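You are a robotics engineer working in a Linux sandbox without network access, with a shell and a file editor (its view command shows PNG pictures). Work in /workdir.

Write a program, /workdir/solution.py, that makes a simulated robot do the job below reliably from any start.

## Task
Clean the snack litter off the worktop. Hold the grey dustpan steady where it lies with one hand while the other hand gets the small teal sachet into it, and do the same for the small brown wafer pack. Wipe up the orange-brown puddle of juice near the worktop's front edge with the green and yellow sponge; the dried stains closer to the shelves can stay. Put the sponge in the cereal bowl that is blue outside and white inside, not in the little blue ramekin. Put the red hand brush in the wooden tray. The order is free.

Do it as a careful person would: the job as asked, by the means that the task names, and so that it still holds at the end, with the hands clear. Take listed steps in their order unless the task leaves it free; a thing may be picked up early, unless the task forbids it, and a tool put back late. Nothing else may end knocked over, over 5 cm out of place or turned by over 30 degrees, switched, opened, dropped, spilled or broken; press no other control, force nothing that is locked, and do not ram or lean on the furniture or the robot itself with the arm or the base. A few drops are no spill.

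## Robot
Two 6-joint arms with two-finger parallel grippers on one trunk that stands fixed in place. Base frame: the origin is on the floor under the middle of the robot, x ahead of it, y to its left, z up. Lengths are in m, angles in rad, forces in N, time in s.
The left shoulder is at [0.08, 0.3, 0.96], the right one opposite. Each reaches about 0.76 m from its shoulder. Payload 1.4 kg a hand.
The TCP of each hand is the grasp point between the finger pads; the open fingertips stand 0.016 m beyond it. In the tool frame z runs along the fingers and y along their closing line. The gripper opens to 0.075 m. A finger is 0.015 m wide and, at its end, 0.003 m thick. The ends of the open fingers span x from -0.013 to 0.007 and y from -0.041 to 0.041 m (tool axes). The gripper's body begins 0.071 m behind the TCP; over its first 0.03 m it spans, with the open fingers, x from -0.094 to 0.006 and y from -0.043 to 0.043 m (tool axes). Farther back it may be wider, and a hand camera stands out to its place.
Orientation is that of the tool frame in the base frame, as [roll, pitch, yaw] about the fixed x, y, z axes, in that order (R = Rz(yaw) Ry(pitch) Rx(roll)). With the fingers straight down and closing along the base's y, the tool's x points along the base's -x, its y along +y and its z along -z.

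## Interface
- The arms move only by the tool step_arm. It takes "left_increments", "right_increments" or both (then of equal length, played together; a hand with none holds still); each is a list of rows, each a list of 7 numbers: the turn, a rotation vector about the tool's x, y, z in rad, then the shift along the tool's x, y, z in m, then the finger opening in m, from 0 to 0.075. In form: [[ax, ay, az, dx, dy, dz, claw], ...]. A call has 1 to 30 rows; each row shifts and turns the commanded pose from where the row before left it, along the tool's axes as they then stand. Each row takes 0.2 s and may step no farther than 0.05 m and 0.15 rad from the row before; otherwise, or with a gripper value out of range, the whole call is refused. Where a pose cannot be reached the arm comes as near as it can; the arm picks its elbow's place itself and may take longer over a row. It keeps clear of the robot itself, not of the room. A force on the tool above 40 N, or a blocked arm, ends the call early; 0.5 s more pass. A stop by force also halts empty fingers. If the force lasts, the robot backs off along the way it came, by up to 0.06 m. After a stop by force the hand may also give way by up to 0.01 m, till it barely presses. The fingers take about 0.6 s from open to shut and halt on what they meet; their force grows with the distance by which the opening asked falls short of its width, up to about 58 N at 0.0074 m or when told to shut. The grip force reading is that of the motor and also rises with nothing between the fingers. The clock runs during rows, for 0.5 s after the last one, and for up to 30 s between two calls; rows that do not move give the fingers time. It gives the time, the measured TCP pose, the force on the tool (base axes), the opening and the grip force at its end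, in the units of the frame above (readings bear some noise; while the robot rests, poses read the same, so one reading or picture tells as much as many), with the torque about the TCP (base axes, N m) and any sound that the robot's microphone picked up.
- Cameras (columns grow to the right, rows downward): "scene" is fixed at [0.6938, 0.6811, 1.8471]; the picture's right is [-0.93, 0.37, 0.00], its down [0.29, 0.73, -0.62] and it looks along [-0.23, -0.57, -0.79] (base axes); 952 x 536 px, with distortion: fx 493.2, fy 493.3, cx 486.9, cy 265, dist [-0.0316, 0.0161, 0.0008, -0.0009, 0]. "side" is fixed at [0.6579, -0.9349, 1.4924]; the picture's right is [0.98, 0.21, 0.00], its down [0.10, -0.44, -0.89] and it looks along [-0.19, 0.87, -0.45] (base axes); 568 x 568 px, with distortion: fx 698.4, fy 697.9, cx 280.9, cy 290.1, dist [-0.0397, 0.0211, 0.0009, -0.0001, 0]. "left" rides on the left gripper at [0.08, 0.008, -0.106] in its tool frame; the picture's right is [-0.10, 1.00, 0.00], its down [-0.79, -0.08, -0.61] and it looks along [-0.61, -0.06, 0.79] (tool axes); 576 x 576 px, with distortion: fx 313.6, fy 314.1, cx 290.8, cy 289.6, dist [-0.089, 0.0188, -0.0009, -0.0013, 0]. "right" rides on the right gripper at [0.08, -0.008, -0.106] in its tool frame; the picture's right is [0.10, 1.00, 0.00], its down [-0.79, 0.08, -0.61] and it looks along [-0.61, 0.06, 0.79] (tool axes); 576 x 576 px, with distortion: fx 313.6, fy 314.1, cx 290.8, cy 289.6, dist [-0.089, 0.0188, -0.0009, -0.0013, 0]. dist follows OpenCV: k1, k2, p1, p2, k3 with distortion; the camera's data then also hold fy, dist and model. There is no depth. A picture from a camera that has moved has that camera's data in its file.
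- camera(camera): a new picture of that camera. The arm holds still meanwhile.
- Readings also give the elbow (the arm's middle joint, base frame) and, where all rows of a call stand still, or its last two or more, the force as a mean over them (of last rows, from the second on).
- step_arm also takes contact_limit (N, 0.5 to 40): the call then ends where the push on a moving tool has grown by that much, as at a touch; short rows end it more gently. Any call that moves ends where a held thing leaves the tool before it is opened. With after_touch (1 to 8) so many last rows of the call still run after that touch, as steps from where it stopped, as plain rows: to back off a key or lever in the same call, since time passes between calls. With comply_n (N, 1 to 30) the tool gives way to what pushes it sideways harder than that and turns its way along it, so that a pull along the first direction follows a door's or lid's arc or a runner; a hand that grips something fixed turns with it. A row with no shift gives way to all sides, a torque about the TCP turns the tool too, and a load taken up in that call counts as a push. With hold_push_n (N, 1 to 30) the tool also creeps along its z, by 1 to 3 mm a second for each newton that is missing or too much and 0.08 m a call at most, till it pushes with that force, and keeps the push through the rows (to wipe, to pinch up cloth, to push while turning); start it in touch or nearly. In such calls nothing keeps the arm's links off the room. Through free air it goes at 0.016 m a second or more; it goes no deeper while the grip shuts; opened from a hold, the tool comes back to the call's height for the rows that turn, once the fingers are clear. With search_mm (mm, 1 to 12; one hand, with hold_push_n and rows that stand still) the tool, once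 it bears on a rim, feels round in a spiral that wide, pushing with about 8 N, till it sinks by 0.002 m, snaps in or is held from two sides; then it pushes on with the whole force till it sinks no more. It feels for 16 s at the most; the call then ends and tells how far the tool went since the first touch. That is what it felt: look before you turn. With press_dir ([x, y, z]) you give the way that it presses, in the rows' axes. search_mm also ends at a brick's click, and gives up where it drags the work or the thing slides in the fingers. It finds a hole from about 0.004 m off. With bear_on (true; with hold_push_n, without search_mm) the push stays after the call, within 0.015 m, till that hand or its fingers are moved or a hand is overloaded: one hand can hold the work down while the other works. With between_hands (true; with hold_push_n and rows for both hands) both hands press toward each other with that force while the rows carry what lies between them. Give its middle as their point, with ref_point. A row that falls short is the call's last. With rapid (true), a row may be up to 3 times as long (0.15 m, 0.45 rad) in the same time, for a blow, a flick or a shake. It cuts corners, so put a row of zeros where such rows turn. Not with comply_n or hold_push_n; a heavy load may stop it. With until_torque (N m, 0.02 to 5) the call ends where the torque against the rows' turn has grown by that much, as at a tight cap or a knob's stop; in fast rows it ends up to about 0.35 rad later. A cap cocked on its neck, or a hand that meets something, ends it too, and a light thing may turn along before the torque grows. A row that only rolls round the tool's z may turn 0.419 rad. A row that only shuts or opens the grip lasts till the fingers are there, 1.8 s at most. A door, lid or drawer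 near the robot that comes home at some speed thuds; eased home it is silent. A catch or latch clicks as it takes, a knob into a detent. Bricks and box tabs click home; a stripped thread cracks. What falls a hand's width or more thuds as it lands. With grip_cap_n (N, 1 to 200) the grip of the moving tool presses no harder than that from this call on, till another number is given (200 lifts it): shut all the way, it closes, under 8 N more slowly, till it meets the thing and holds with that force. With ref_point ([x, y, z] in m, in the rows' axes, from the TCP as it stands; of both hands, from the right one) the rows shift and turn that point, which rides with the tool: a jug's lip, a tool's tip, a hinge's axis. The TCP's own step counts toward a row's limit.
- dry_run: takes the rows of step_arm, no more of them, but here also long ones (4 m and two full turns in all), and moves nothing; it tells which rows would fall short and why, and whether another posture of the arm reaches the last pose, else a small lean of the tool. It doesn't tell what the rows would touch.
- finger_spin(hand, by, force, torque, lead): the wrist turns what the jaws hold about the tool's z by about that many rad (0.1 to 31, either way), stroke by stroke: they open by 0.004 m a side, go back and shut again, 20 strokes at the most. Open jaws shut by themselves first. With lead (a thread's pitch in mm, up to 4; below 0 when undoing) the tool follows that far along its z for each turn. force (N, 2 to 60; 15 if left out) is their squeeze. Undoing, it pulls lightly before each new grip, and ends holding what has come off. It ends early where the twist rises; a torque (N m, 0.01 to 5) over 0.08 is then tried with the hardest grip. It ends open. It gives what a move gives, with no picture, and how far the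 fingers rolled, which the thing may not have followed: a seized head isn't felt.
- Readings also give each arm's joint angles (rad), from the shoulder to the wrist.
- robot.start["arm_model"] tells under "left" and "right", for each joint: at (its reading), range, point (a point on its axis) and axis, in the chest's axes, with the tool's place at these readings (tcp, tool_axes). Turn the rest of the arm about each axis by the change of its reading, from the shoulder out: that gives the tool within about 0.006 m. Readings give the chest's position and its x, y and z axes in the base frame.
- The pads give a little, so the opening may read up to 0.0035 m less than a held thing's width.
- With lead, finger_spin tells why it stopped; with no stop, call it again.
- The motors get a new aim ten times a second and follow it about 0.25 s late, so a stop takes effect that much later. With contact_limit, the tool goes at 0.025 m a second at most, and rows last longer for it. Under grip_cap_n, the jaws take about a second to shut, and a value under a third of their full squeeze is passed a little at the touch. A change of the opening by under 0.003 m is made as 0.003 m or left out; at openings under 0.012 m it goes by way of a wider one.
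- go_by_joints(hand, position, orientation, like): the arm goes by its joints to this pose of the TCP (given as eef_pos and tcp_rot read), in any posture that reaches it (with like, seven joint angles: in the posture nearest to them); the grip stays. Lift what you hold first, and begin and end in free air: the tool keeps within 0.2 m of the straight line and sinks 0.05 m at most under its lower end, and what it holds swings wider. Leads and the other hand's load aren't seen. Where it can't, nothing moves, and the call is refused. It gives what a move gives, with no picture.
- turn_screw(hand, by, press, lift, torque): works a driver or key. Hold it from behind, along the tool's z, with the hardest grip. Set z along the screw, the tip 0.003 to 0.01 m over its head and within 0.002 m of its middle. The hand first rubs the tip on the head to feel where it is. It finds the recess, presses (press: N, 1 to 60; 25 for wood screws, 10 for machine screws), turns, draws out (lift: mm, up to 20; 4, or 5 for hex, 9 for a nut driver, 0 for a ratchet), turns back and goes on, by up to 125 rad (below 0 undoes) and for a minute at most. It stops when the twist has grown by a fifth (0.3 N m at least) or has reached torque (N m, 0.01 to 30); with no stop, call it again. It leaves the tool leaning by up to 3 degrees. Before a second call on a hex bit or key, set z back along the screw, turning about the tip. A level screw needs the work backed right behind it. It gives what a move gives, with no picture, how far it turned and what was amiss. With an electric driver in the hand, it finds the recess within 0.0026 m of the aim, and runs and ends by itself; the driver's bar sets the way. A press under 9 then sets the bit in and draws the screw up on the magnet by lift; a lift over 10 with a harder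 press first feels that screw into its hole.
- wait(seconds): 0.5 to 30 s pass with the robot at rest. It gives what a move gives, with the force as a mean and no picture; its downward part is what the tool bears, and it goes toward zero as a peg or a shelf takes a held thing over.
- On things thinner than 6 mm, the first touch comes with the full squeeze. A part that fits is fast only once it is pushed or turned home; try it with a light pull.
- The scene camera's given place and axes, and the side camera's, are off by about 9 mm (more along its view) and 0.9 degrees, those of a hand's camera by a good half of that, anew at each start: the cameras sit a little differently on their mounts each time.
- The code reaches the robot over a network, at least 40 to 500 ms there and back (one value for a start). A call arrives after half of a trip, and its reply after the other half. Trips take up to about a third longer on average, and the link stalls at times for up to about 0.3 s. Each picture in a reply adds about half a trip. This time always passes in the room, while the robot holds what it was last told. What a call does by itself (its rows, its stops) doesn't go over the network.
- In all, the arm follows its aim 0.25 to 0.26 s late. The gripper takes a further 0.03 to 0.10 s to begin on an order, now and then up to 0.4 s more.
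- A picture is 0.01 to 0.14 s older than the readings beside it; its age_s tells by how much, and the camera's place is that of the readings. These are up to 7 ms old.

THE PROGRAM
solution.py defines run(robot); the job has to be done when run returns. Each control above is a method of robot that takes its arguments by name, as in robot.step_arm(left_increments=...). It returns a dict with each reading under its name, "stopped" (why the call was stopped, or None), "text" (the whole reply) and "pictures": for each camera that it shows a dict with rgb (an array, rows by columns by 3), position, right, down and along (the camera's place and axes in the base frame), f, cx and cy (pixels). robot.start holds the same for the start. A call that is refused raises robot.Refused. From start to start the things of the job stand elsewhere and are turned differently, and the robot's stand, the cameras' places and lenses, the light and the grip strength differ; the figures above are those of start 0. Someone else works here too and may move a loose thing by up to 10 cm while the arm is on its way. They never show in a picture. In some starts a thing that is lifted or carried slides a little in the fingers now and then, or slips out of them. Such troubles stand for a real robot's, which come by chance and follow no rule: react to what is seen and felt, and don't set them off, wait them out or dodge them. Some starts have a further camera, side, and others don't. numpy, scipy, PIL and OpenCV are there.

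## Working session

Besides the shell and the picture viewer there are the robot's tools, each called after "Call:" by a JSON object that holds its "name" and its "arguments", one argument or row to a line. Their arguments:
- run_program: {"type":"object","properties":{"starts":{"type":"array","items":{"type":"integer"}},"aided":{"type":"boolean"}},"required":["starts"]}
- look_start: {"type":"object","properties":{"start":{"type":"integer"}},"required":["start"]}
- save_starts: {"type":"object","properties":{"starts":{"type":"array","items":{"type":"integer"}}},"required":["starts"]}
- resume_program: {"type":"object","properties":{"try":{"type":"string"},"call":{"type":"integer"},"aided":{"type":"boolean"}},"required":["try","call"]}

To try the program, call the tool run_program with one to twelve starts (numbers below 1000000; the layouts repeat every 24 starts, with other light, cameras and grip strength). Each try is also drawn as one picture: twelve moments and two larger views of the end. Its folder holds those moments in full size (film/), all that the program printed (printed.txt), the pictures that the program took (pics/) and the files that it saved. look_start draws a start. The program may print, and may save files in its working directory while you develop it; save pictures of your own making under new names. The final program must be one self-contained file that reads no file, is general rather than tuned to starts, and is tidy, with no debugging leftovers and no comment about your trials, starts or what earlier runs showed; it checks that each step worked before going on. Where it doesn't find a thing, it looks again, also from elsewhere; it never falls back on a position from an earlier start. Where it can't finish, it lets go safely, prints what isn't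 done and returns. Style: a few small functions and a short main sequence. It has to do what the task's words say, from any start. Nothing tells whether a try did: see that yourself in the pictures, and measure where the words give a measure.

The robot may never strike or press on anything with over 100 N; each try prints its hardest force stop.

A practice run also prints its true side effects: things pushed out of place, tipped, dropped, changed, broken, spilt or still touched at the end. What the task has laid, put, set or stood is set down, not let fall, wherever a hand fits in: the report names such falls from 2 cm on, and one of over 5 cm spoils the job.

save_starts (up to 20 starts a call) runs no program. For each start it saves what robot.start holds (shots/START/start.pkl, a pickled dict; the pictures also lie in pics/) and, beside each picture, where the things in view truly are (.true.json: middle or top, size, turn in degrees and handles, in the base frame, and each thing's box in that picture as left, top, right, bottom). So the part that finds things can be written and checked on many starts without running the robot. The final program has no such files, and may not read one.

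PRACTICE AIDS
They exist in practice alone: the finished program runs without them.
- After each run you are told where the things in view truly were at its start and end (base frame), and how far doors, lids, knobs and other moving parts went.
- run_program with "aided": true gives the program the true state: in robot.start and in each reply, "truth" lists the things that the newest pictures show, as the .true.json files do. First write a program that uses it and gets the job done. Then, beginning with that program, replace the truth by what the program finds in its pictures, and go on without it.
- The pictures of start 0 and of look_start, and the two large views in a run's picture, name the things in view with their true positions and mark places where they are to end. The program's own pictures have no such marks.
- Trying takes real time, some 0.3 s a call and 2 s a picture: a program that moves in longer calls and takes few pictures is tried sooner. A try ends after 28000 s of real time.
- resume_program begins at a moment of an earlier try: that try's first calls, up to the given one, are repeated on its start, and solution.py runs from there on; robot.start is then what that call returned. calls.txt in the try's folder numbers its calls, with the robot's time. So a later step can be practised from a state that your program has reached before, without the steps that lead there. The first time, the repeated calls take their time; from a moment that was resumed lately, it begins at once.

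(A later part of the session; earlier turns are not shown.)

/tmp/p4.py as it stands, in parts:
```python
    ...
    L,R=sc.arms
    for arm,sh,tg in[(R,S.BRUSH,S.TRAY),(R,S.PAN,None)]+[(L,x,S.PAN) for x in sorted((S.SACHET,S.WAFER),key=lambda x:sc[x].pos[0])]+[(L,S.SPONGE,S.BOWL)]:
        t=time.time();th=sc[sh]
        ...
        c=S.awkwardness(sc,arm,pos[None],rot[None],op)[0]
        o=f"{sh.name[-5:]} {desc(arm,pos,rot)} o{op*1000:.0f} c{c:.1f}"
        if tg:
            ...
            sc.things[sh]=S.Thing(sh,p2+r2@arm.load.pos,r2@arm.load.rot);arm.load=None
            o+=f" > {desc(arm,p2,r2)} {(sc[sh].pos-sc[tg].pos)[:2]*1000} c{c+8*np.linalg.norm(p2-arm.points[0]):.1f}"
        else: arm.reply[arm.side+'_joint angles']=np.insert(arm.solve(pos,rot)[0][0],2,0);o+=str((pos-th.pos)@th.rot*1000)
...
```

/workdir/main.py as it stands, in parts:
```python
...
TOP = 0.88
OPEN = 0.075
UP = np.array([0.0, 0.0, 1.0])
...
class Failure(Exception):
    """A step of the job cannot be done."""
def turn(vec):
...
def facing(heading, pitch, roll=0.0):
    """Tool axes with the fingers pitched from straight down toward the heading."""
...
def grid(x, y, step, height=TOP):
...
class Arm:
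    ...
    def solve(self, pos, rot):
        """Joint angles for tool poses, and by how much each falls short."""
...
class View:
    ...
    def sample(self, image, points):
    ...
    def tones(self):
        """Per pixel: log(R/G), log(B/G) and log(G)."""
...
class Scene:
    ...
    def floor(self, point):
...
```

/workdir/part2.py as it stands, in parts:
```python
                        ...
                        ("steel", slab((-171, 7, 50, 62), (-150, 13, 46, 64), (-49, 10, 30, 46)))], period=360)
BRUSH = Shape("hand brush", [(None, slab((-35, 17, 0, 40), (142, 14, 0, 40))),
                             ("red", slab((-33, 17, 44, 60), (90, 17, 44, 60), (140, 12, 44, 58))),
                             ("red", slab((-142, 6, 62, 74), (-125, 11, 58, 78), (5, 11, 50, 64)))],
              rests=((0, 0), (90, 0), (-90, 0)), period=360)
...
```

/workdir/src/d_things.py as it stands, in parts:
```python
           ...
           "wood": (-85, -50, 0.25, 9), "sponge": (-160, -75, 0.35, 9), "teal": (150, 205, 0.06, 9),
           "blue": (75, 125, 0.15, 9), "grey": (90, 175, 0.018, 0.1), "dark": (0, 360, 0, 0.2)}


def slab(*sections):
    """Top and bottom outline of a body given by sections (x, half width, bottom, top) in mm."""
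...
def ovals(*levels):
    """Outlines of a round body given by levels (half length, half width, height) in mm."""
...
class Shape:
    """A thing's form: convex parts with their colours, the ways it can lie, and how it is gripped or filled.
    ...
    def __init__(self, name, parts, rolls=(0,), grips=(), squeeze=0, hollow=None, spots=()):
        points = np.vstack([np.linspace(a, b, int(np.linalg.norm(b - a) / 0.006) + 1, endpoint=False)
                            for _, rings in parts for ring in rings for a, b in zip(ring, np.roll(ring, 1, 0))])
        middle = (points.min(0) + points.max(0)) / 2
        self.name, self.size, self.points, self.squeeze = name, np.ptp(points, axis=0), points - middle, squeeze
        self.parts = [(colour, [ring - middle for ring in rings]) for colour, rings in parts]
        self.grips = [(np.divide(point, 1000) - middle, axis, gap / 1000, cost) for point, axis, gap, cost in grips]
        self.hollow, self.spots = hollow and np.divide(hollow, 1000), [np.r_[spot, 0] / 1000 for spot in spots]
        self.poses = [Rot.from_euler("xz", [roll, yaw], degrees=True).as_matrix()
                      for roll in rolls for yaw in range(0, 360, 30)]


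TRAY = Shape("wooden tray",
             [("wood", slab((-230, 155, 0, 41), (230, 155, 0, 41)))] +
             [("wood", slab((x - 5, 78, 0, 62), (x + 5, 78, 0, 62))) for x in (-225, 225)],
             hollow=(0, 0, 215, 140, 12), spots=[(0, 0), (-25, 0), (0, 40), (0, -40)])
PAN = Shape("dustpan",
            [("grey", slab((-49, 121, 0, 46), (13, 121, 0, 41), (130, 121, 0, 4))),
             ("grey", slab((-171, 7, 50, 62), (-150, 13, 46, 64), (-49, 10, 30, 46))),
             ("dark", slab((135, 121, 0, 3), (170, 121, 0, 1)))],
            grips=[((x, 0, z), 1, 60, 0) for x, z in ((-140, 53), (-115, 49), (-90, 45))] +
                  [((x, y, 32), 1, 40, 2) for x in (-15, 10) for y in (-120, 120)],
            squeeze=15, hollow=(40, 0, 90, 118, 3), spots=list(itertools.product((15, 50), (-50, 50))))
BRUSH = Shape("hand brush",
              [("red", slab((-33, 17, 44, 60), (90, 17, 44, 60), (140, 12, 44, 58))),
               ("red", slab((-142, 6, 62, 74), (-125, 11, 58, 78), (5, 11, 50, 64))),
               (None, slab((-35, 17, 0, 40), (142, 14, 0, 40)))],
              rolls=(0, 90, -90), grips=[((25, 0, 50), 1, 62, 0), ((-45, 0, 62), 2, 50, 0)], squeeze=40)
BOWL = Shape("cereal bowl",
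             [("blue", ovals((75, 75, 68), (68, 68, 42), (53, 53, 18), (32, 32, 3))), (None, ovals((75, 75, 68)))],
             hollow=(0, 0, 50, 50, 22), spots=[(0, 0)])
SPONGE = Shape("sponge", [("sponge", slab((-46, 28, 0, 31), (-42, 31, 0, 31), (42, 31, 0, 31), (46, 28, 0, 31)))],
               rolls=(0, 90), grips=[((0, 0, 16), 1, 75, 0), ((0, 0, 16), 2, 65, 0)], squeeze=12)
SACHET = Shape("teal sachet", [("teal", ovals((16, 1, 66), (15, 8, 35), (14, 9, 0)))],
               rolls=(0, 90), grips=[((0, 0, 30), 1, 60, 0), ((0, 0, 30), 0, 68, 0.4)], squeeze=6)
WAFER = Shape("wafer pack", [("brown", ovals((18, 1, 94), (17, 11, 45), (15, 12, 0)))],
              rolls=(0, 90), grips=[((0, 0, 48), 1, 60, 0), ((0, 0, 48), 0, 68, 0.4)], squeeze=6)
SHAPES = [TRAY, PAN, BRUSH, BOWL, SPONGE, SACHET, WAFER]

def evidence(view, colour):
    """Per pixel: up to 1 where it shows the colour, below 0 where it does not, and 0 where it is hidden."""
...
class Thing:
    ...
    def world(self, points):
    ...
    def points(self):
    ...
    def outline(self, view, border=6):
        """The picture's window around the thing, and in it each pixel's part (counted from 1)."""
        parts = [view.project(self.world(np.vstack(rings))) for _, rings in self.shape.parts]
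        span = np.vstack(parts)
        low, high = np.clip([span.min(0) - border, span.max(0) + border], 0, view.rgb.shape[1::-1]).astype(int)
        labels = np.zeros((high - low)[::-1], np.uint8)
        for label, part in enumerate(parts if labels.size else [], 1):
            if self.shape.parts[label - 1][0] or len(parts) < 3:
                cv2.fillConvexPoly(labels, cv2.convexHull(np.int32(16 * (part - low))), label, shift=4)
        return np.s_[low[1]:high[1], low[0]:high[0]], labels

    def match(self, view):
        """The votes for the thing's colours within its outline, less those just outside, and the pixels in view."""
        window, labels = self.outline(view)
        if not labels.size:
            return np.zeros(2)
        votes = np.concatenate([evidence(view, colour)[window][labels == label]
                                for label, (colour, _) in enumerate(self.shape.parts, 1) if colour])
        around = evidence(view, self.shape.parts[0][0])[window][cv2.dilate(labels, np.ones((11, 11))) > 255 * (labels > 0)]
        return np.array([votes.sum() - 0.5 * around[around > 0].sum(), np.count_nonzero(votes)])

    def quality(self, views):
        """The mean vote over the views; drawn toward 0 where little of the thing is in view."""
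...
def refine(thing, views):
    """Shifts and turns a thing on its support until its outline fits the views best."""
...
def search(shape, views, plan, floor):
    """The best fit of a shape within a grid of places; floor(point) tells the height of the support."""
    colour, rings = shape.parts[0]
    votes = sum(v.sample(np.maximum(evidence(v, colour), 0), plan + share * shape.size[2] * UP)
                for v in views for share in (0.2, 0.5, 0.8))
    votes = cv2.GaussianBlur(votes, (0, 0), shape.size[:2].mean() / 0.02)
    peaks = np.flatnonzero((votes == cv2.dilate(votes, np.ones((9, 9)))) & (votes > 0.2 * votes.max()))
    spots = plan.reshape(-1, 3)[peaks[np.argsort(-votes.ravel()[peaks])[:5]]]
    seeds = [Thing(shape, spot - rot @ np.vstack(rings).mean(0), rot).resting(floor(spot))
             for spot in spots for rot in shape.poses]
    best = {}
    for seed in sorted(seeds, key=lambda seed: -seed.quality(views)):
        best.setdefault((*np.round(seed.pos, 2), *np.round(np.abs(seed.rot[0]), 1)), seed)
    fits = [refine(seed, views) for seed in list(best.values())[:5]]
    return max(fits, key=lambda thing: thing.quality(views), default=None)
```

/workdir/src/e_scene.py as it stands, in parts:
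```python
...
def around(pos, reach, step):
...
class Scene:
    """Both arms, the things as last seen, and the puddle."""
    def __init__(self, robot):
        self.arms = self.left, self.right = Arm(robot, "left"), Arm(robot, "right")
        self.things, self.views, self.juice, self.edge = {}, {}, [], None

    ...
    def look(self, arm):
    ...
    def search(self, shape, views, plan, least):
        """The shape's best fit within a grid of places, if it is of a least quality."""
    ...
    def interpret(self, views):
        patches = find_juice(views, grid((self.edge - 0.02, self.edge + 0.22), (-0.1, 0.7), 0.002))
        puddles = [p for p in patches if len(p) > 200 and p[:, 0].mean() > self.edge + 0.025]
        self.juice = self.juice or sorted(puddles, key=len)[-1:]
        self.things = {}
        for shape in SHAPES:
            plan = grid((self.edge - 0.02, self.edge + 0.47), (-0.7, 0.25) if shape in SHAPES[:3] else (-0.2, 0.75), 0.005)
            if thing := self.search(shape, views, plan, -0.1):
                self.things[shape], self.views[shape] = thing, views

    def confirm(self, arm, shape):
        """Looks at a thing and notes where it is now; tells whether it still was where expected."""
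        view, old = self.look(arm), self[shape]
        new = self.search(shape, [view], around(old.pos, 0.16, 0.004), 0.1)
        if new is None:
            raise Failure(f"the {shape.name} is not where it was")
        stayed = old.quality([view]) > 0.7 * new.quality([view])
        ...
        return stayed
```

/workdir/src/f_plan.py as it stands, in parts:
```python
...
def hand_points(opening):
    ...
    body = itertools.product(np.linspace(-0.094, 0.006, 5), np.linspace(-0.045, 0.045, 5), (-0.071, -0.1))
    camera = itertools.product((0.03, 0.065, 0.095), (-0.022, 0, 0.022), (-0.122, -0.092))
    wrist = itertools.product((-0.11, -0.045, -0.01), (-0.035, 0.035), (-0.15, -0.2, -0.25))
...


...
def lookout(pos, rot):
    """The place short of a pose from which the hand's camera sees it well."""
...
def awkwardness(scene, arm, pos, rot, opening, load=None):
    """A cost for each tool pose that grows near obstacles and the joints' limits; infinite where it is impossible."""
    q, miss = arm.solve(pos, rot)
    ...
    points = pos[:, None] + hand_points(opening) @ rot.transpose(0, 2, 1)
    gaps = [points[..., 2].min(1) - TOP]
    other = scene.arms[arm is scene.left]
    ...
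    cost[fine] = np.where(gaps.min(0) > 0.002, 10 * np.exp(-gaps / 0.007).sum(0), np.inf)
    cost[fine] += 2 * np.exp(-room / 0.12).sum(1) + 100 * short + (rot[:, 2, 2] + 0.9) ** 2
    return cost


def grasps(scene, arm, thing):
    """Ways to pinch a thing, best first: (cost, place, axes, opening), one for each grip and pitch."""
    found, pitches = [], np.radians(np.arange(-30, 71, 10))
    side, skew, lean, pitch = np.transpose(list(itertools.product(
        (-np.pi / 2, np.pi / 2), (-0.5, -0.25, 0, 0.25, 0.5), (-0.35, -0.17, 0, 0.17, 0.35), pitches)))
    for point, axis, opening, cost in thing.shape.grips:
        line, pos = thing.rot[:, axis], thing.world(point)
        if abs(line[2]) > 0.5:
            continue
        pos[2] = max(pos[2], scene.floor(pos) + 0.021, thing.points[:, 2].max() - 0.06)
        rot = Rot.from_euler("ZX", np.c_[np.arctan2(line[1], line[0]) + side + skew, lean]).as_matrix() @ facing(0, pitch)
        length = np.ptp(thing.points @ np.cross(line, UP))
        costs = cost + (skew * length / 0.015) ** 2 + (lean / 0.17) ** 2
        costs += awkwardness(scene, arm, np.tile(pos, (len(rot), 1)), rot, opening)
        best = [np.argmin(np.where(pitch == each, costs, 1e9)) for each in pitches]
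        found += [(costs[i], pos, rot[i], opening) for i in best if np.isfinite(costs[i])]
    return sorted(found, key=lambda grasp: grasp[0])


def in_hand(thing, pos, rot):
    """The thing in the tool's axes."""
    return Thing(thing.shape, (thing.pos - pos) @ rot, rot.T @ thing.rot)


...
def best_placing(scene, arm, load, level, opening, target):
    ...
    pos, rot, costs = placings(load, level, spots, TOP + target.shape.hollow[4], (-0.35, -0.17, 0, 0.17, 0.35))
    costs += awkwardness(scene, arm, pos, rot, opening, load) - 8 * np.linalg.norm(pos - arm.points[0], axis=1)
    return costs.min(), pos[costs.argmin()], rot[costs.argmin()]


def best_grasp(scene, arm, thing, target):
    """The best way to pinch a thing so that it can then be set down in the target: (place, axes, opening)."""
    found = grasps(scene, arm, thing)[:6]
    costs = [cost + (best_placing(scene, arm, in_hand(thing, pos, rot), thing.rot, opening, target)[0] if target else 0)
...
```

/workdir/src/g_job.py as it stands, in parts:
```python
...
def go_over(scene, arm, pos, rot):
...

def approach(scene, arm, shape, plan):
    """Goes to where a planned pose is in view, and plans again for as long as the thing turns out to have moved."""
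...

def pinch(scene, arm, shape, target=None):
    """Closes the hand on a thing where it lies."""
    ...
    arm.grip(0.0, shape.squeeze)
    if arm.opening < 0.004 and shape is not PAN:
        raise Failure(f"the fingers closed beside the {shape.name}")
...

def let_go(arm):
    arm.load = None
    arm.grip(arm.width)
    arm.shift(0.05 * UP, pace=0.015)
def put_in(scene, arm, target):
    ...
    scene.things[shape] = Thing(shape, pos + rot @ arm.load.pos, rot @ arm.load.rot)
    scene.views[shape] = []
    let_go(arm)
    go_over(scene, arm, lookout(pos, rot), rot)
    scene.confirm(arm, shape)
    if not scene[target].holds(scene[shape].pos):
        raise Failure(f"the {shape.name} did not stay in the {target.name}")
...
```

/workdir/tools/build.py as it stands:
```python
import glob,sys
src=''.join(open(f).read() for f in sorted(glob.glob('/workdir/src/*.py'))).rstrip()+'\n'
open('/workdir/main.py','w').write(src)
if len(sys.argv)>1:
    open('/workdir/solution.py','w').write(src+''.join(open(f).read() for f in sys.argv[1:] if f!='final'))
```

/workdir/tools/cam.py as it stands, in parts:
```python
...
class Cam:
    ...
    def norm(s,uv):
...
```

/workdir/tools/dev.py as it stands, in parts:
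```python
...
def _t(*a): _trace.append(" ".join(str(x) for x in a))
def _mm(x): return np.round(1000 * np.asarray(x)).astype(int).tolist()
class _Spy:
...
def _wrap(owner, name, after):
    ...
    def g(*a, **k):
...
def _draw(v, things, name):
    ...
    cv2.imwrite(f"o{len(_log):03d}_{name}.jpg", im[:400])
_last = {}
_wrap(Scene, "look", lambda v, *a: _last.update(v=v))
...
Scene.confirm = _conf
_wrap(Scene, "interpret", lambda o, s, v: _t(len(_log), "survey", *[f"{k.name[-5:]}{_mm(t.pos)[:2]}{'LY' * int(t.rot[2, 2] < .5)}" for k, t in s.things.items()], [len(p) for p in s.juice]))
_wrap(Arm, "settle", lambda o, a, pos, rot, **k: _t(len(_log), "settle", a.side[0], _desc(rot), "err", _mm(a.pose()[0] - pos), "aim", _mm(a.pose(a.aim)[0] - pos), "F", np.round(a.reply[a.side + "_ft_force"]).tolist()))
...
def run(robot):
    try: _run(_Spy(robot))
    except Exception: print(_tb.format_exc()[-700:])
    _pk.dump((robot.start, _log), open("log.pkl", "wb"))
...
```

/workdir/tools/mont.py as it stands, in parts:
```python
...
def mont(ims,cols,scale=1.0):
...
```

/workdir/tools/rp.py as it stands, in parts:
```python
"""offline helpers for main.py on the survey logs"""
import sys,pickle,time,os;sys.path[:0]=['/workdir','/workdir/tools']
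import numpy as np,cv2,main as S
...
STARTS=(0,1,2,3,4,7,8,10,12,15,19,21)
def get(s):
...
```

View /workdir/view/a.png

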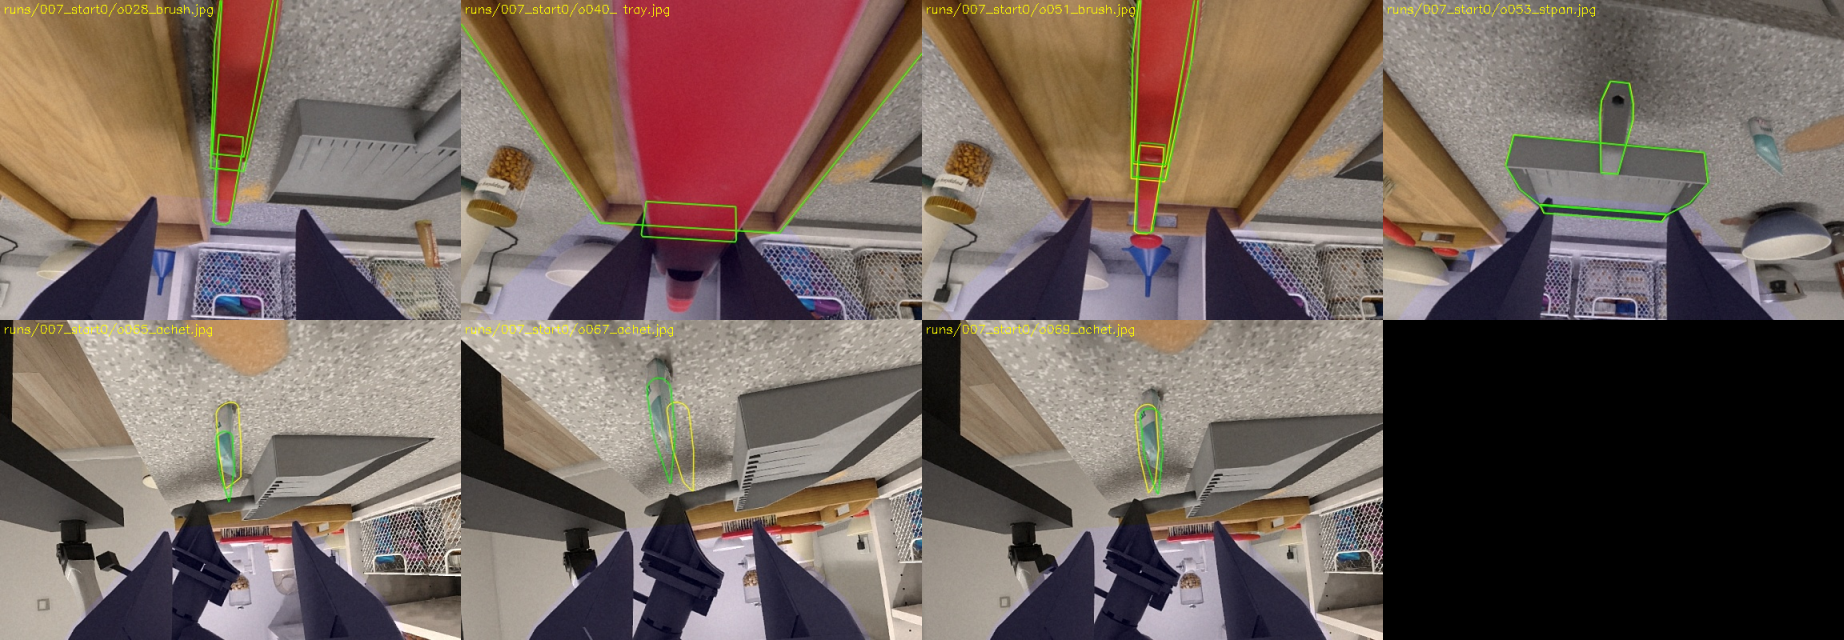

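```bash
cd /workdir && python3 - <<'E'
import sys;sys.path[:0]=['/workdir/tools']
from rp import *
ims=[]
for s in STARTS:
    sc,views,T=get(s)
    plan=S.grid((.28,.9),(.1,.85),.002)
    v=views[0];im=v.sample(v.rgb[...,::-1].copy(),plan)[::-1,::-1].copy()
    for y in(.2,.4,.6,.8): cv2.line(im,(int((.85-y)/.002),300),(int((.85-y)/.002),310),(0,0,255),2)
    cv2.putText(im,str(s),(3,20),0,.7,(0,255,255),2);ims.append(im)
cv2.imwrite('view/a.png',mont(ims,4,1))
E
```

```text
(no output)
```

View /workdir/view/a.png

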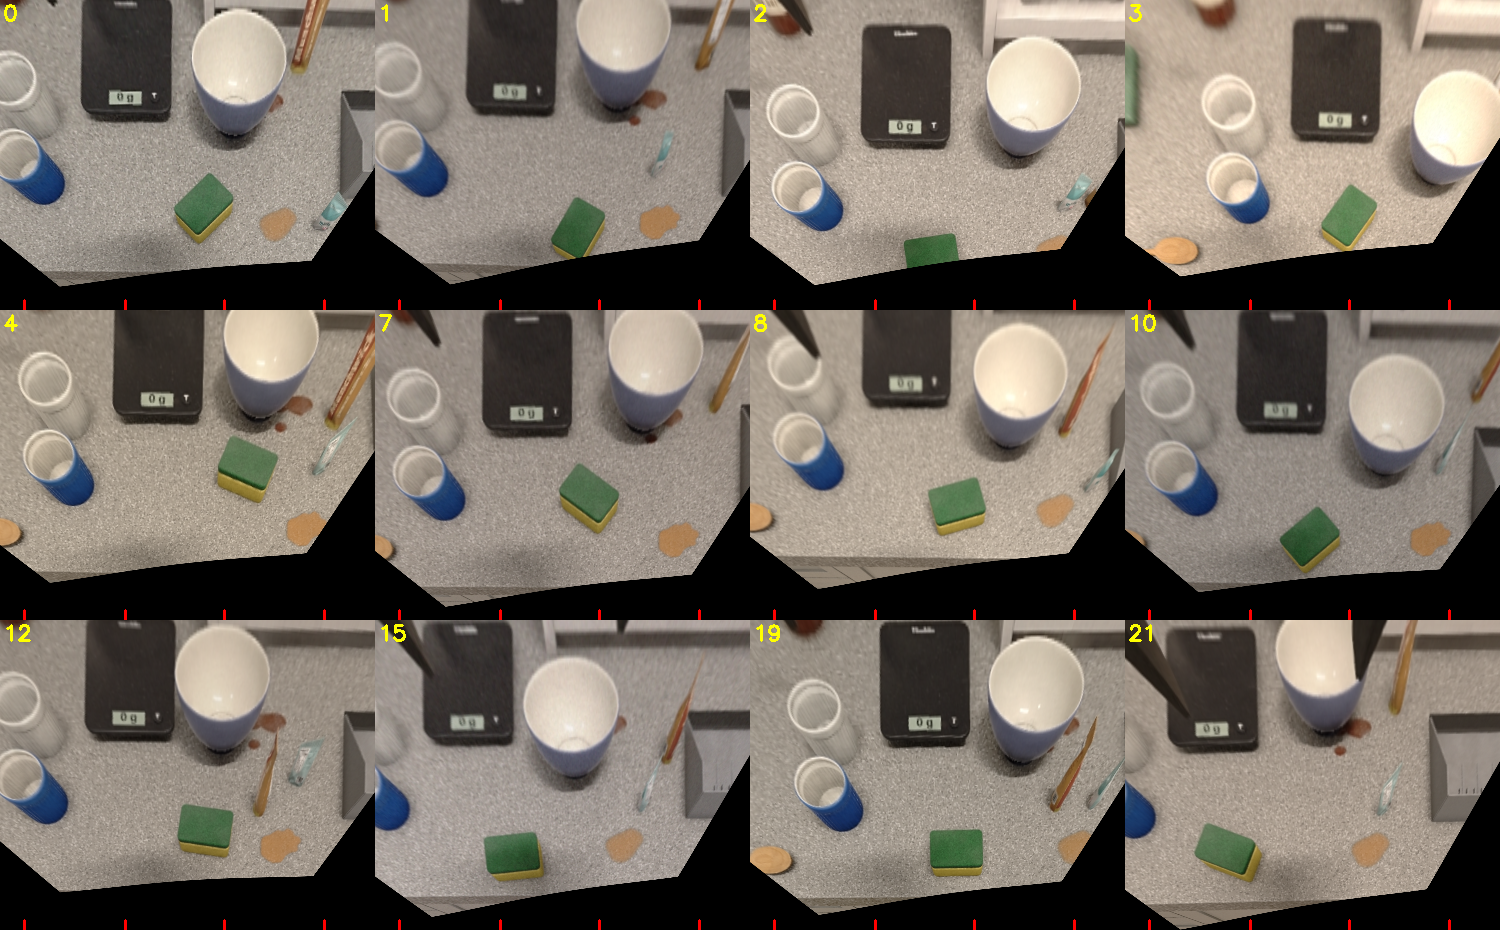

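```bash
cd /workdir && python3 - <<'E'
import sys;sys.path[:0]=['/workdir/tools']
from rp import *
np.set_printoptions(precision=2)
for s in STARTS:
    sc,views,T=get(s);o=[]
    v=views[0];t=v.tones();t[...,:2]-=v.arm.white
    c=np.hypot(t[...,0],t[...,1]);h=np.degrees(np.arctan2(t[...,1],t[...,0]))
    m=(c>.12)&(h>60)&(h<160)&~v.hidden;m[230:]=0
    n,l,st,ce=cv2.connectedComponentsWithStats(np.uint8(m))
    for k in np.argsort(-st[:,4])[1:3]:
        o.append(f"{st[k,4]} col{ce[k,0]:.0f} c{np.percentile(c[l==k],[10,50,90])} h{np.percentile(h[l==k],[10,50,90]).round()}")
    print(s,*o,sep=' | ')
E
```

```text
0 | 1935 col468 c[0.25 0.83 1.03] h[121. 136. 142.] | 1336 col215 c[0.14 0.2  0.22] h[ 98. 106. 110.]
1 | 1844 col461 c[0.23 0.8  1.02] h[118. 134. 140.] | 1239 col208 c[0.14 0.2  0.22] h[ 90. 102. 107.]
2 | 2483 col458 c[0.24 0.75 0.97] h[120. 135. 142.] | 1495 col156 c[0.14 0.18 0.2 ] h[ 98. 102. 105.]
3 | 2466 col379 c[0.21 0.73 0.96] h[118. 132. 139.] | 2139 col70 c[0.14 0.17 0.19] h[ 97. 102. 107.]
4 | 1995 col425 c[0.24 0.79 0.99] h[120. 134. 140.] | 1211 col177 c[0.14 0.2  0.21] h[ 97. 105. 108.]
7 | 1914 col443 c[0.23 0.78 1.  ] h[118. 134. 140.] | 1145 col179 c[0.15 0.2  0.22] h[ 93. 102. 106.]
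8 | 1691 col425 c[0.21 0.77 0.99] h[117. 133. 139.] | 1331 col183 c[0.14 0.19 0.21] h[ 97. 103. 106.]
10 | 2128 col454 c[0.22 0.79 1.02] h[116. 132. 139.] | 1457 col187 c[0.14 0.19 0.22] h[ 98. 104. 108.]
12 | 2137 col480 c[0.24 0.8  1.  ] h[119. 134. 140.] | 1274 col240 c[0.14 0.2  0.21] h[ 94. 102. 104.]
15 | 1832 col485 c[0.23 0.79 1.  ] h[118. 135. 141.] | 1306 col240 c[0.14 0.19 0.21] h[ 96. 103. 107.]
19 | 2021 col413 c[0.23 0.82 1.02] h[118. 130. 136.] | 1452 col165 c[0.15 0.22 0.25] h[ 96. 101. 105.]
21 | 1761 col485 c[0.23 0.8  1.  ] h[118. 134. 140.] | 119 col234 c[0.13 0.18 0.21] h[74. 90. 95.]
```

```bash
cd /workdir && python3 - <<'E'
p='src/d_things.py';s=open(p).read()
s=s.replace('''"blue": (75, 125, 0.15, 9), "grey"''','''"blue": (75, 120, 0.1, 0.4), "cobalt": (115, 150, 0.4, 9), "grey"''').replace(''', "dark": (0, 360, 0, 0.2)}''',''',
           "dark": (0, 360, 0, 0.2)}''')
s=s.replace('''              [("red", slab((-33, 17, 44, 60), (90, 17, 44, 60), (140, 12, 44, 58))),
               ("red", slab((-142, 6, 62, 74), (-125, 11, 58, 78), (5, 11, 50, 64))),
               (None, slab((-35, 17, 0, 40), (142, 14, 0, 40)))],''','''              [(None, slab((-35, 17, 0, 40), (142, 14, 0, 40))),
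               ("red", slab((-33, 17, 44, 60), (90, 17, 44, 60), (140, 12, 44, 58))),
               ("red", slab((-142, 6, 62, 74), (-125, 11, 58, 78), (5, 11, 50, 64)))],''')
s=s.replace('''SPONGE = Shape(''','''RAMEKIN = Shape("ramekin", [("cobalt", ovals((44, 44, 46), (42, 42, 0))), (None, ovals((44, 44, 46)))])
SPONGE = Shape(''')
s=s.replace('''[("teal", ovals((16, 1, 66), (15, 8, 35), (14, 9, 0)))]''','''[(None, ovals((15, 8, 30), (14, 9, 0))), ("teal", ovals((16, 1, 66), (15, 8, 30)))]''')
s=s.replace("SHAPES = [TRAY, PAN, BRUSH, BOWL, SPONGE","SHAPES = [TRAY, PAN, BRUSH, BOWL, RAMEKIN, SPONGE")
s=s.replace('''            if self.shape.parts[label - 1][0] or len(parts) < 3:
                cv2.fill''','''            cv2.fill''')
s=s.replace("evidence(view, self.shape.parts[0][0])","evidence(view, self.shape.colour)")
s=s.replace('''        self.grips = [(np''','''        self.colour, self.core = next((colour, np.vstack(rings).mean(0)) for colour, rings in self.parts if colour)
        self.grips = [(np''')
s=s.replace('''    colour, rings = shape.parts[0]
    votes = sum(v.sample(np.maximum(evidence(v, colour), 0)''','''    votes = sum(v.sample(np.maximum(evidence(v, shape.colour), 0)''').replace("rot @ np.vstack(rings).mean(0)","rot @ shape.core")
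open(p,'w').write(s)

p='src/e_scene.py';s=open(p).read()
s=s[:s.index('    def confirm(')]+'''    def update(self, shape, views):
        """Finds a thing again near where it was; it stays as it lay unless another fit is clearly better."""
        found = self.search(shape, views, around(self[shape].pos, 0.16, 0.004), 0.1)
        same = refine(self[shape], views)
        if same.quality(views) > (0.8 * found.quality(views) if found else 0.1):
            found = same
        if found is None:
            raise Failure(f"the {shape.name} is not where it was")
        self.things[shape] = found


'''
s=s.replace("self.things, self.views, self.juice, self.edge = {}, {}, [], None","self.things, self.juice, self.edge = {}, [], None")
s=s.replace("                self.things[shape], self.views[shape] = thing, views\n","                self.things[shape] = thing\n")
open(p,'w').write(s)

p='src/g_job.py';s=open(p).read()
old=s[s.index('def approach('):s.index('def pinch(')]
s=s.replace(old,'''def inspect(scene, arm, pos, rot):
    """Views of a pose's place: from aside, if the hand is empty, and from the way in."""
    aside = turn(np.outer([-0.85, -0.6, 0.6, 0.85], UP)) @ rot
    costs = awkwardness(scene, arm, lookout(pos, aside), aside, OPEN) + [0, 1, 1, 0]
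    views = []
    for axes in [rot] if arm.load else [aside[costs.argmin()], rot]:
        go_over(scene, arm, lookout(pos, axes), axes)
        views.append(scene.look(arm))
    return views


def approach(scene, arm, shape, plan):
    """Looks closely at a thing until it is where expected, and returns the plan made for it."""
    for _ in range(3):
        expected = scene[shape].pos
        scene.update(shape, inspect(scene, arm, *plan()[:2]))
        if np.linalg.norm(scene[shape].pos - expected) < 0.015 + 0.05 * shape.size.max():
            return plan()
    raise Failure(f"the {shape.name} does not stay in its place")


''')
s=s.replace('''    scene.views[shape] = []
    let_go(arm)
    go_over(scene, arm, lookout(pos, rot), rot)
    scene.confirm(arm, shape)
''','''    let_go(arm)
    scene.update(shape, inspect(scene, arm, pos, rot))
''')
open(p,'w').write(s)

p='src/f_plan.py';s=open(p).read()
s=s.replace("(0.03, 0.065, 0.095), (-0.022, 0, 0.022), (-0.122, -0.092)","(0.03, 0.065, 0.1), (-0.024, 0, 0.024), (-0.126, -0.088)")
s=s.replace("gaps = [points[..., 2].min(1) - TOP]","gaps = [2 * (points[..., 2].min(1) - TOP)]")
s=s.replace("(rot[:, 2, 2] + 0.9) ** 2","6 * (rot[:, 2, 2] + 0.9) ** 2")
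open(p,'w').write(s)

p='tools/dev.py';s=open(p).read()
old=s[s.index('_last = {}'):s.index('_wrap(Scene, "interpret"')]
s=s.replace(old,'''_update = Scene.update
def _upd(s, shape, views):
    old = s[shape]
    try: _update(s, shape, views)
    except Failure as e:
        for i, v in enumerate(views): _draw(v, [(old, (0, 0, 255))], f"{i}{shape.name[-5:]}")
        _t("  LOST", len(_log), shape.name, f"{old.quality(views):.2f}"); e.seen = 1; raise
    new = s[shape]; d = new.pos - old.pos; r = new.rot @ old.rot.T
    for i, v in enumerate(views): _draw(v, [(old, (0, 255, 255)), (new, (0, 255, 0))], f"{i}{shape.name[-5:]}")
    _t(len(_log), "see", shape.name, "MOVED" * int(np.linalg.norm(d) > 0.02), _mm(new.pos), "d", _mm(d)[:2], f"y{np.degrees(np.arctan2(r[1, 0], r[0, 0])):.0f} q{old.quality(views):.2f}/{new.quality(views):.2f}", "LY" * int(new.rot[2, 2] < .5))
Scene.update = _upd
''')
s=s.replace("except Exception: print(_tb.format_exc()[-700:])","except Failure as e: print('Failure', e)\n    except Exception: print(_tb.format_exc()[-500:])")
open(p,'w').write(s)
E
python3 tools/build.py tools/dev.py
cat > /tmp/p5.py <<'E'
import sys;sys.path[:0]=['/workdir/tools']
from rp import *
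for s,sh in((1,S.WAFER),(4,S.SACHET)):
    sc,views,T=get(s);sc.interpret(views)
    for a in sc.arms: a.reply=dict(a.reply);a.reply[a.side+'_joint angles']=np.insert(a.solve(np.array([.3,1.35*a.points[0,1],1.1]),S.facing(0,.45))[0][0],2,0)
    print(s,{k.name:(t.pos[:2],round(np.degrees(np.arctan2(t.rot[1,0],t.rot[0,0]))),round(t.quality(views),2)) for k,t in sc.things.items()})
    print([(round(g[0],1),np.degrees(np.arccos(-g[2][2,2])).round()) for g in S.grasps(sc,sc.left,sc[sh])])
E
python3 /tmp/p5.py
```

```text
1 {'wooden tray': (array([ 0.58, -0.35]), -2, np.float64(0.67)), 'dustpan': (array([0.547, 0.031]), -1, np.float64(0.43)), 'hand brush': (array([ 0.482, -0.141]), -2, np.float64(0.5)), 'cereal bowl': (array([0.713, 0.367]), -22, np.float64(0.54)), 'ramekin': (array([0.548, 0.745]), -27, np.float64(0.38)), 'sponge': (array([0.42 , 0.439]), 151, np.float64(0.73)), 'teal sachet': (array([0.552, 0.284]), 130, np.float64(0.58)), 'wafer pack': (array([0.771, 0.194]), 134, np.float64(0.17))}
[]
4 {'wooden tray': (array([ 0.592, -0.394]), 179, np.float64(0.62)), 'dustpan': (array([ 0.668, -0.022]), 2, np.float64(0.32)), 'hand brush': (array([ 0.491, -0.186]), -1, np.float64(0.44)), 'cereal bowl': (array([0.715, 0.336]), -7, np.float64(0.48)), 'ramekin': (array([0.55 , 0.704]), 35, np.float64(0.55)), 'sponge': (array([0.557, 0.36 ]), -113, np.float64(0.43)), 'teal sachet': (array([0.577, 0.211]), 115, np.float64(0.21)), 'wafer pack': (array([0.677, 0.183]), 36, np.float64(0.3))}
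[(np.float64(1.4), np.float64(30.0)), (np.float64(1.5), np.float64(40.0)), (np.float64(1.5), np.float64(30.0)), (np.float64(2.1), np.float64(40.0)), (np.float64(2.1), np.float64(50.0)), (np.float64(2.8), np.float64(50.0)), (np.float64(3.7), np.float64(22.0)), (np.float64(3.8), np.float64(30.0)), (np.float64(4.9), np.float64(20.0)), (np.float64(5.3), np.float64(22.0)), (np.float64(5.3), np.float64(14.0)), (np.float64(5.7), np.float64(20.0)), (np.float64(6.5), np.float64(10.0)), (np.float64(6.6), np.float64(30.0)), (np.float64(7.6), np.float64(14.0)), (np.float64(8.6), np.float64(10.0)), (np.float64(9.2), np.float64(14.0)), (np.float64(11.6), np.float64(14.0))]
```

Call:
{"name": "run_program", "arguments": {
  "starts": [0]
}}

```text
start 0: the program ran to its end; ended at 153 s after 78 calls; force stops 0; side effects: dustpan is still touched; mint sachet is still touched; sponge was laid on the spill, not wiped over it; picture: runs/008_start0/film.png
truly, at the start (base frame, m): dustpan middle [0.542, 0.05, 0.912], turned 0.0 degrees; mint sachet middle [0.44, 0.212, 0.913], turned -101.0 degrees; wafer pack middle [0.757, 0.257, 0.927], turned -99.0 degrees; sponge middle [0.457, 0.441, 0.896]; cereal bowl middle [0.648, 0.385, 0.914], turned -84.0 degrees; hand brush middle [0.507, -0.133, 0.919], turned 176.0 degrees; wooden tray middle [0.585, -0.33, 0.911], turned 0.0 degrees; flour scoop middle [0.48, -0.6, 0.901], turned -70.0 degrees
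truly, at the end (base frame, m): dustpan middle [0.543, 0.055, 0.912], turned 1.0 degrees; mint sachet middle [0.436, 0.214, 0.913]; wafer pack middle [0.757, 0.257, 0.927], turned -99.0 degrees; sponge middle [0.457, 0.441, 0.896], turned 135.0 degrees; cereal bowl middle [0.648, 0.385, 0.914], turned -84.0 degrees; hand brush middle [0.569, -0.37, 0.928], turned 176.0 degrees; wooden tray middle [0.585, -0.33, 0.911], turned 0.0 degrees; almond butter jar middle [0.899, 0.057, 0.99], turned -87.0 degrees; cracker bag middle [0.877, 0.252, 0.994], turned -90.0 degrees
truly, parts that move: kitchen scale tare button slides from 0 (shut) to 2 (open) mm: -0 at the start, -0 to -0 on the way, -0 at the end; dial turns from 0 (shut) to 355 (open) degrees: 0 at the start, 0 to 0 on the way, 0 at the end; popcorn maker switch turns from -12 (shut) to 12 (open) degrees: -12 at the start, -12 to -12 on the way, -12 at the end; middle pantry counter cupboard door turns from 0 (shut) to 94 (open) degrees: 0 at the start, 0 to 0 on the way, 0 at the end
Failure the fingers closed beside the teal sachet
```

```bash
cd /workdir && tail -n 8 runs/008_start0/trace.txt && tail -n 3 runs/008_start0/calls.txt | cut -c1-200; ls runs/008_start0/film; python3 tools/mont.py view/a.png 3 0.9 runs/008_start0/o*achet.jpg $(ls runs/008_start0/film/* | tail -n 1)
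```

```text
56 see dustpan  [548, 51, 912] d [0, 5] y0 q0.38/0.40 
61 settle r p40 h0 l0 err [-1, 0, 0] aim [1, 1, -1] F [1.0, 3.0, 1.0]
63 settle r p40 h0 l0 err [-1, 0, -1] aim [2, 0, -2] F [-5.0, -4.0, -1.0]
64 grip r (0.0, 15) 22 12.3
68 see teal sachet  [439, 211, 913] d [-4, 1] y7 q0.44/0.57 
73 settle l p50 h-75 l0 err [1, 0, -1] aim [0, 1, -1] F [0.0, 1.0, 0.0]
77 settle l p50 h-75 l0 err [0, 0, -3] aim [0, -1, 0] F [-1.0, 1.0, -0.0]
78 grip l (0.0, 6) 3 10.4
76 147.1 s step_arm
77 148.1 s step_arm
78 153.4 s step_arm
00_0s.png
01_12s.png
02_25s.png
03_39s.png
04_66s.png
05_77s.png
06_85s.png
07_97s.png
08_110s.png
09_123s.png
10_140s.png
11_153s.png
```

View /workdir/view/a.png

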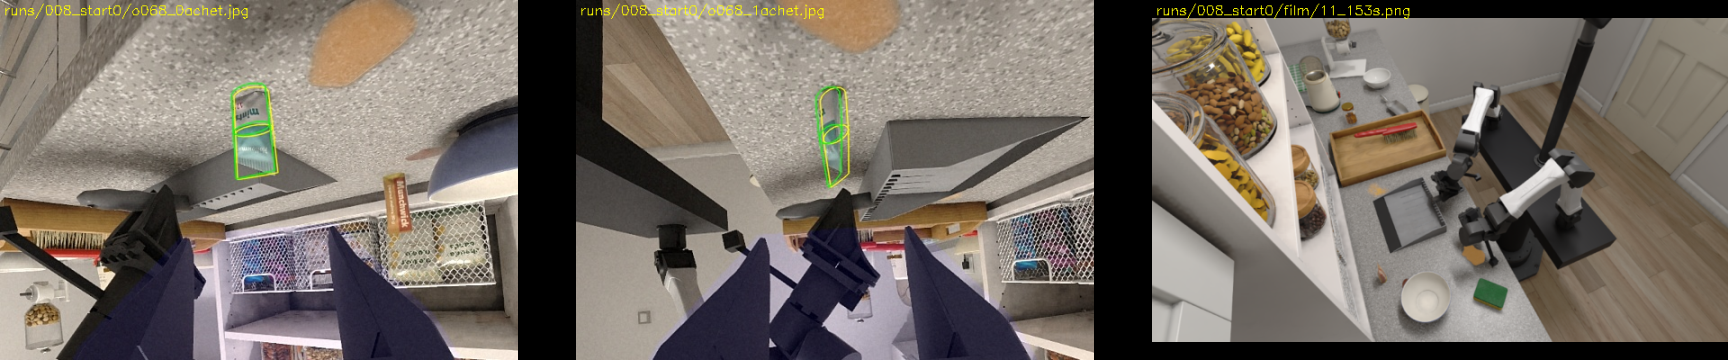

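```bash
cd /workdir && python3 - <<'E'
p='src/d_things.py';s=open(p).read()
s=s.replace("spots=[(0, 0), (-25, 0), (0, 40), (0, -40)]","spots=[(0, 0)]")
s=s.replace("itertools.product((15, 50), (-50, 50))","itertools.product((-5, 40), (-60, 0, 60))")
s=s.replace("grips=[((x, 0, z), 1, 60, 0) for x, z in ((-140, 53), (-115, 49), (-90, 45))]","grips=[((-130, 0, 51), 1, 60, 0), ((-90, 0, 45), 1, 60, 1)]")
s=s.replace("rolls=(0, 90), grips=[((0, 0, 30), 1, 60, 0), ((0, 0, 30), 0, 68, 0.4)], squeeze=6)",
 "rolls=(0, 90), squeeze=4,\n               grips=[((0, 0, 30), 1, 55, 0), ((0, 0, 30), 0, 65, 1), ((0, 0, 48), 1, 55, 3)])")
s=s.replace("rolls=(0, 90), grips=[((0, 0, 48), 1, 60, 0), ((0, 0, 48), 0, 68, 0.4)], squeeze=6)",
 "rolls=(0, 90), squeeze=4,\n              grips=[((0, 0, z), axis, 55 if axis else 65, z / 20 - axis) for z in (48, 70) for axis in (0, 1)])")
open(p,'w').write(s)
p='src/f_plan.py';s=open(p).read()
s=s.replace("(0.03, 0.065, 0.1), (-0.024, 0, 0.024), (-0.126, -0.088)","(0.03, 0.065, 0.096), (-0.024, 0, 0.024), (-0.122, -0.09)")
old=s[s.index('def grasps('):s.index('def in_hand(')]
s=s.replace(old,'''def grasps(scene, arm, thing):
    """The best way to pinch a thing at each pitch of the hand: (cost, place, axes, opening)."""
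    side, skew, lean, pitch = np.transpose(list(itertools.product(
        (-np.pi / 2, np.pi / 2), (-0.5, -0.25, 0, 0.25, 0.5), (-0.35, -0.17, 0, 0.17, 0.35),
        np.radians([0, 10, 20, 30, 40, 50, 55, 60, 65, 70, 75]))))
    best = {}
    for point, axis, opening, cost in thing.shape.grips:
        line, pos = thing.rot[:, axis], thing.world(point)
        if abs(line[2]) > 0.5:
            continue
        pos[2] = max(pos[2], scene.floor(pos) + 0.021)
        rot = Rot.from_euler("ZX", np.c_[np.arctan2(line[1], line[0]) + side + skew, lean]).as_matrix() @ facing(0, pitch)
        costs = cost + (skew * np.ptp(thing.points @ np.cross(line, UP)) / 0.015) ** 2 + (lean / 0.17) ** 2
        costs += awkwardness(scene, arm, np.tile(pos, (len(rot), 1)), rot, opening)
        for i in np.flatnonzero(np.isfinite(costs)):
            if costs[i] < best.get(pitch[i], [np.inf])[0]:
                best[pitch[i]] = costs[i], pos, rot[i], opening
    return list(best.values())


''')
s=s.replace("found = grasps(scene, arm, thing)[:6]","found = grasps(scene, arm, thing)")
s=s.replace("    costs += awkwardness(scene, arm, pos, rot, opening, load) - 8 * np.linalg.norm(pos - arm.points[0], axis=1)\n",
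"    costs += awkwardness(scene, arm, pos, rot, opening, load) + 50 * np.sign(arm.points[0, 1]) * (pos[:, 1] - target.pos[1])\n")
open(p,'w').write(s)
p='src/g_job.py';s=open(p).read()
s=s.replace("arm.opening < 0.004 and","arm.opening < 0.001 and")
open(p,'w').write(s)
E
python3 tools/build.py tools/dev.py
sed -i 's/ c{c+8\*np.linalg.norm(p2-arm.points\[0\]):.1f}/ c{S.awkwardness(sc,arm,p2[None],r2[None],op)[0] if 0 else c-50*np.sign(arm.points[0,1])*(p2[1]-sc[tg].pos[1]):.1f}/; s/for arm,sh,tg in\[(R,S.BRUSH,S.TRAY),(R,S.PAN,None)\]/sc.things.pop(S.BRUSH)\n    for arm,sh,tg in[(R,S.PAN,None)]/; s/o{op\*1000:.0f} c{c:.1f}/o{op*1000:.0f} z{(pos[2]-.88)*1000:.0f} c{c:.1f}/' /tmp/p4.py
export OMP_NUM_THREADS=1; (python3 /tmp/p4.py 0 1 2 3 4 7 > /tmp/o1 2>&1 & python3 /tmp/p4.py 8 10 12 15 19 21 > /tmp/o2 2>&1; wait); cat /tmp/o1 /tmp/o2 | cut -d'|' -f1,3,4
```

```text
0|achet p50 h-84 l0 o55 z30 c1.7 > p50 h-69 l0 [ 40. -60.] c5.1 2s| pack p65 h-2 l0 o65 z70 c3.1 > p65 h-77 l0 [40. 60.] c2.1 1s
1|achet p40 h-50 l0 o55 z30 c1.3 > p40 h-65 l0 [41. 59.] c0.6 2s| pack p70 h-17 l0 o55 z70 c3.4 > p70 h-77 l0 [ 39. -61.] c8.5 1s
2|achet p50 h-69 l0 o55 z30 c1.8 > p50 h-84 l0 [ 39. -60.] c0.9 2s| pack p40 h-77 l0 o65 z48 c1.6 > p40 h-77 l0 [40. -0.] c1.8 2s
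3|achet p40 h4 l0 o55 z30 c7.5 > p50 h-71 l0 [45. 56.] c2.8 1s| pack p65 h21 l0 o55 z70 c2.3 > p65 h-84 l0 [ 35. -63.] c12.4 1s
4|achet p60 h-36 l0 o55 z48 c2.4 > p60 h-36 l0 [38. 61.] c8.2 1s| pack p60 h21 l0 o55 z70 c1.7 > p70 h-54 l0 [38. 61.] c12.5 1s
7|achet p50 h-57 l0 o55 z30 c1.8 > p50 h-72 l0 [ 40. -60.] c3.4 2s| pack p55 h-6 l0 o55 z48 c2.3 > p55 h-66 l0 [40. 60.] c1.2 1s
8|achet p40 h-54 l0 o55 z30 c1.7 > p40 h-24 l0 [-38.  61.] c1.3 1s| pack p55 h-35 l0 o55 z70 c5.1 > p55 h-35 l0 [ 7. 60.] c2.4 1s
10|achet p40 h-26 l0 o55 z30 c7.1 > p40 h-71 l0 [ 38. -61.] c1.3 2s| pack p65 h-30 l0 o55 z70 c2.8 > p45 h-75 l0 [40. -1.] c5.1 1s
12| pack p55 h-3 l0 o55 z48 c1.7 > p55 h-78 l0 [ 39. -61.] c1.9 2s|achet p40 h30 l0 o55 z30 c1.4 > p40 h-60 l0 [41. 59.] c1.1 2s
15|achet p50 h-29 l0 o55 z30 c1.2 > p50 h-74 l0 [ 40. -60.] c1.1 2s| pack p40 h-7 l0 o55 z70 c0.9 > p40 h-52 l0 [40.  0.] c2.7 2s
19| pack p70 h-6 l0 o55 z70 c3.0 > p70 h-81 l0 [ 43. -58.] c3.1 2s|achet p40 h-30 l0 o55 z30 c1.0 > p40 h-60 l0 [37. 62.] c1.2 1s
21|achet p50 h12 l0 o55 z30 c1.3 > p50 h-78 l0 [ 42. -59.] c1.4 2s| pack p55 h4 l0 o55 z48 c2.3 > p55 h-71 l0 [38. 61.] c1.1 1s
```

Call:
{"name": "run_program", "arguments": {
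  "starts": [0]
}}

```text
start 0: the program ran to its end; ended at 153 s after 74 calls; force stops 0; side effects: dustpan is still touched; mint sachet is still touched; sponge was laid on the spill, not wiped over it; picture: runs/009_start0/film.png
truly, at the start (base frame, m): dustpan middle [0.542, 0.05, 0.912], turned 0.0 degrees; mint sachet middle [0.44, 0.212, 0.913], turned -101.0 degrees; wafer pack middle [0.757, 0.257, 0.927], turned -99.0 degrees; sponge middle [0.457, 0.441, 0.896]; cereal bowl middle [0.648, 0.385, 0.914], turned -84.0 degrees; hand brush middle [0.507, -0.133, 0.919], turned 176.0 degrees; wooden tray middle [0.585, -0.33, 0.911], turned 0.0 degrees; flour scoop middle [0.48, -0.6, 0.901], turned -70.0 degrees
truly, at the end (base frame, m): dustpan middle [0.543, 0.053, 0.912], turned 1.0 degrees; mint sachet middle [0.58, -0.001, 0.999]; wafer pack middle [0.757, 0.257, 0.927], turned -99.0 degrees; sponge middle [0.457, 0.441, 0.896], turned 135.0 degrees; cereal bowl middle [0.648, 0.385, 0.914], turned -84.0 degrees; hand brush middle [0.622, -0.333, 0.928], turned 161.0 degrees; wooden tray middle [0.585, -0.33, 0.911], turned 0.0 degrees; fruit chew pouch middle [0.864, -0.134, 0.988], turned -93.0 degrees; fruit chew pouch middle [0.891, -0.081, 0.99], turned -93.0 degrees; almond butter jar middle [0.899, 0.057, 0.99], turned -87.0 degrees; jar lid middle [0.899, 0.057, 1.045], turned -87.0 degrees; fruit chew pouch middle [0.91, -0.087, 0.978], turned -93.0 degrees; fruit chew pouch middle [0.886, -0.16, 0.981], turned -93.0 degrees; peanut butter jar middle [0.898, 0.138, 0.99], turned -90.0 degrees; jar lid middle [0.898, 0.138, 1.044], turned -90.0 degrees; fruit chew pouch middle [0.931, -0.058, 0.984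], turned -93.0 degrees
truly, parts that move: kitchen scale tare button slides from 0 (shut) to 2 (open) mm: -0 at the start, -0 to -0 on the way, -0 at the end; dial turns from 0 (shut) to 355 (open) degrees: 0 at the start, 0 to 0 on the way, 0 at the end; middle pantry counter cupboard door turns from 0 (shut) to 94 (open) degrees: 0 at the start, 0 to 0 on the way, 0 at the end
Failure the left hand is held up on its way
39 see wooden tray MOVED [622, -338, 911] d [35, -2] y1 q0.64/0.68 
  FAIL 74 settle the left hand is held up on its way
```

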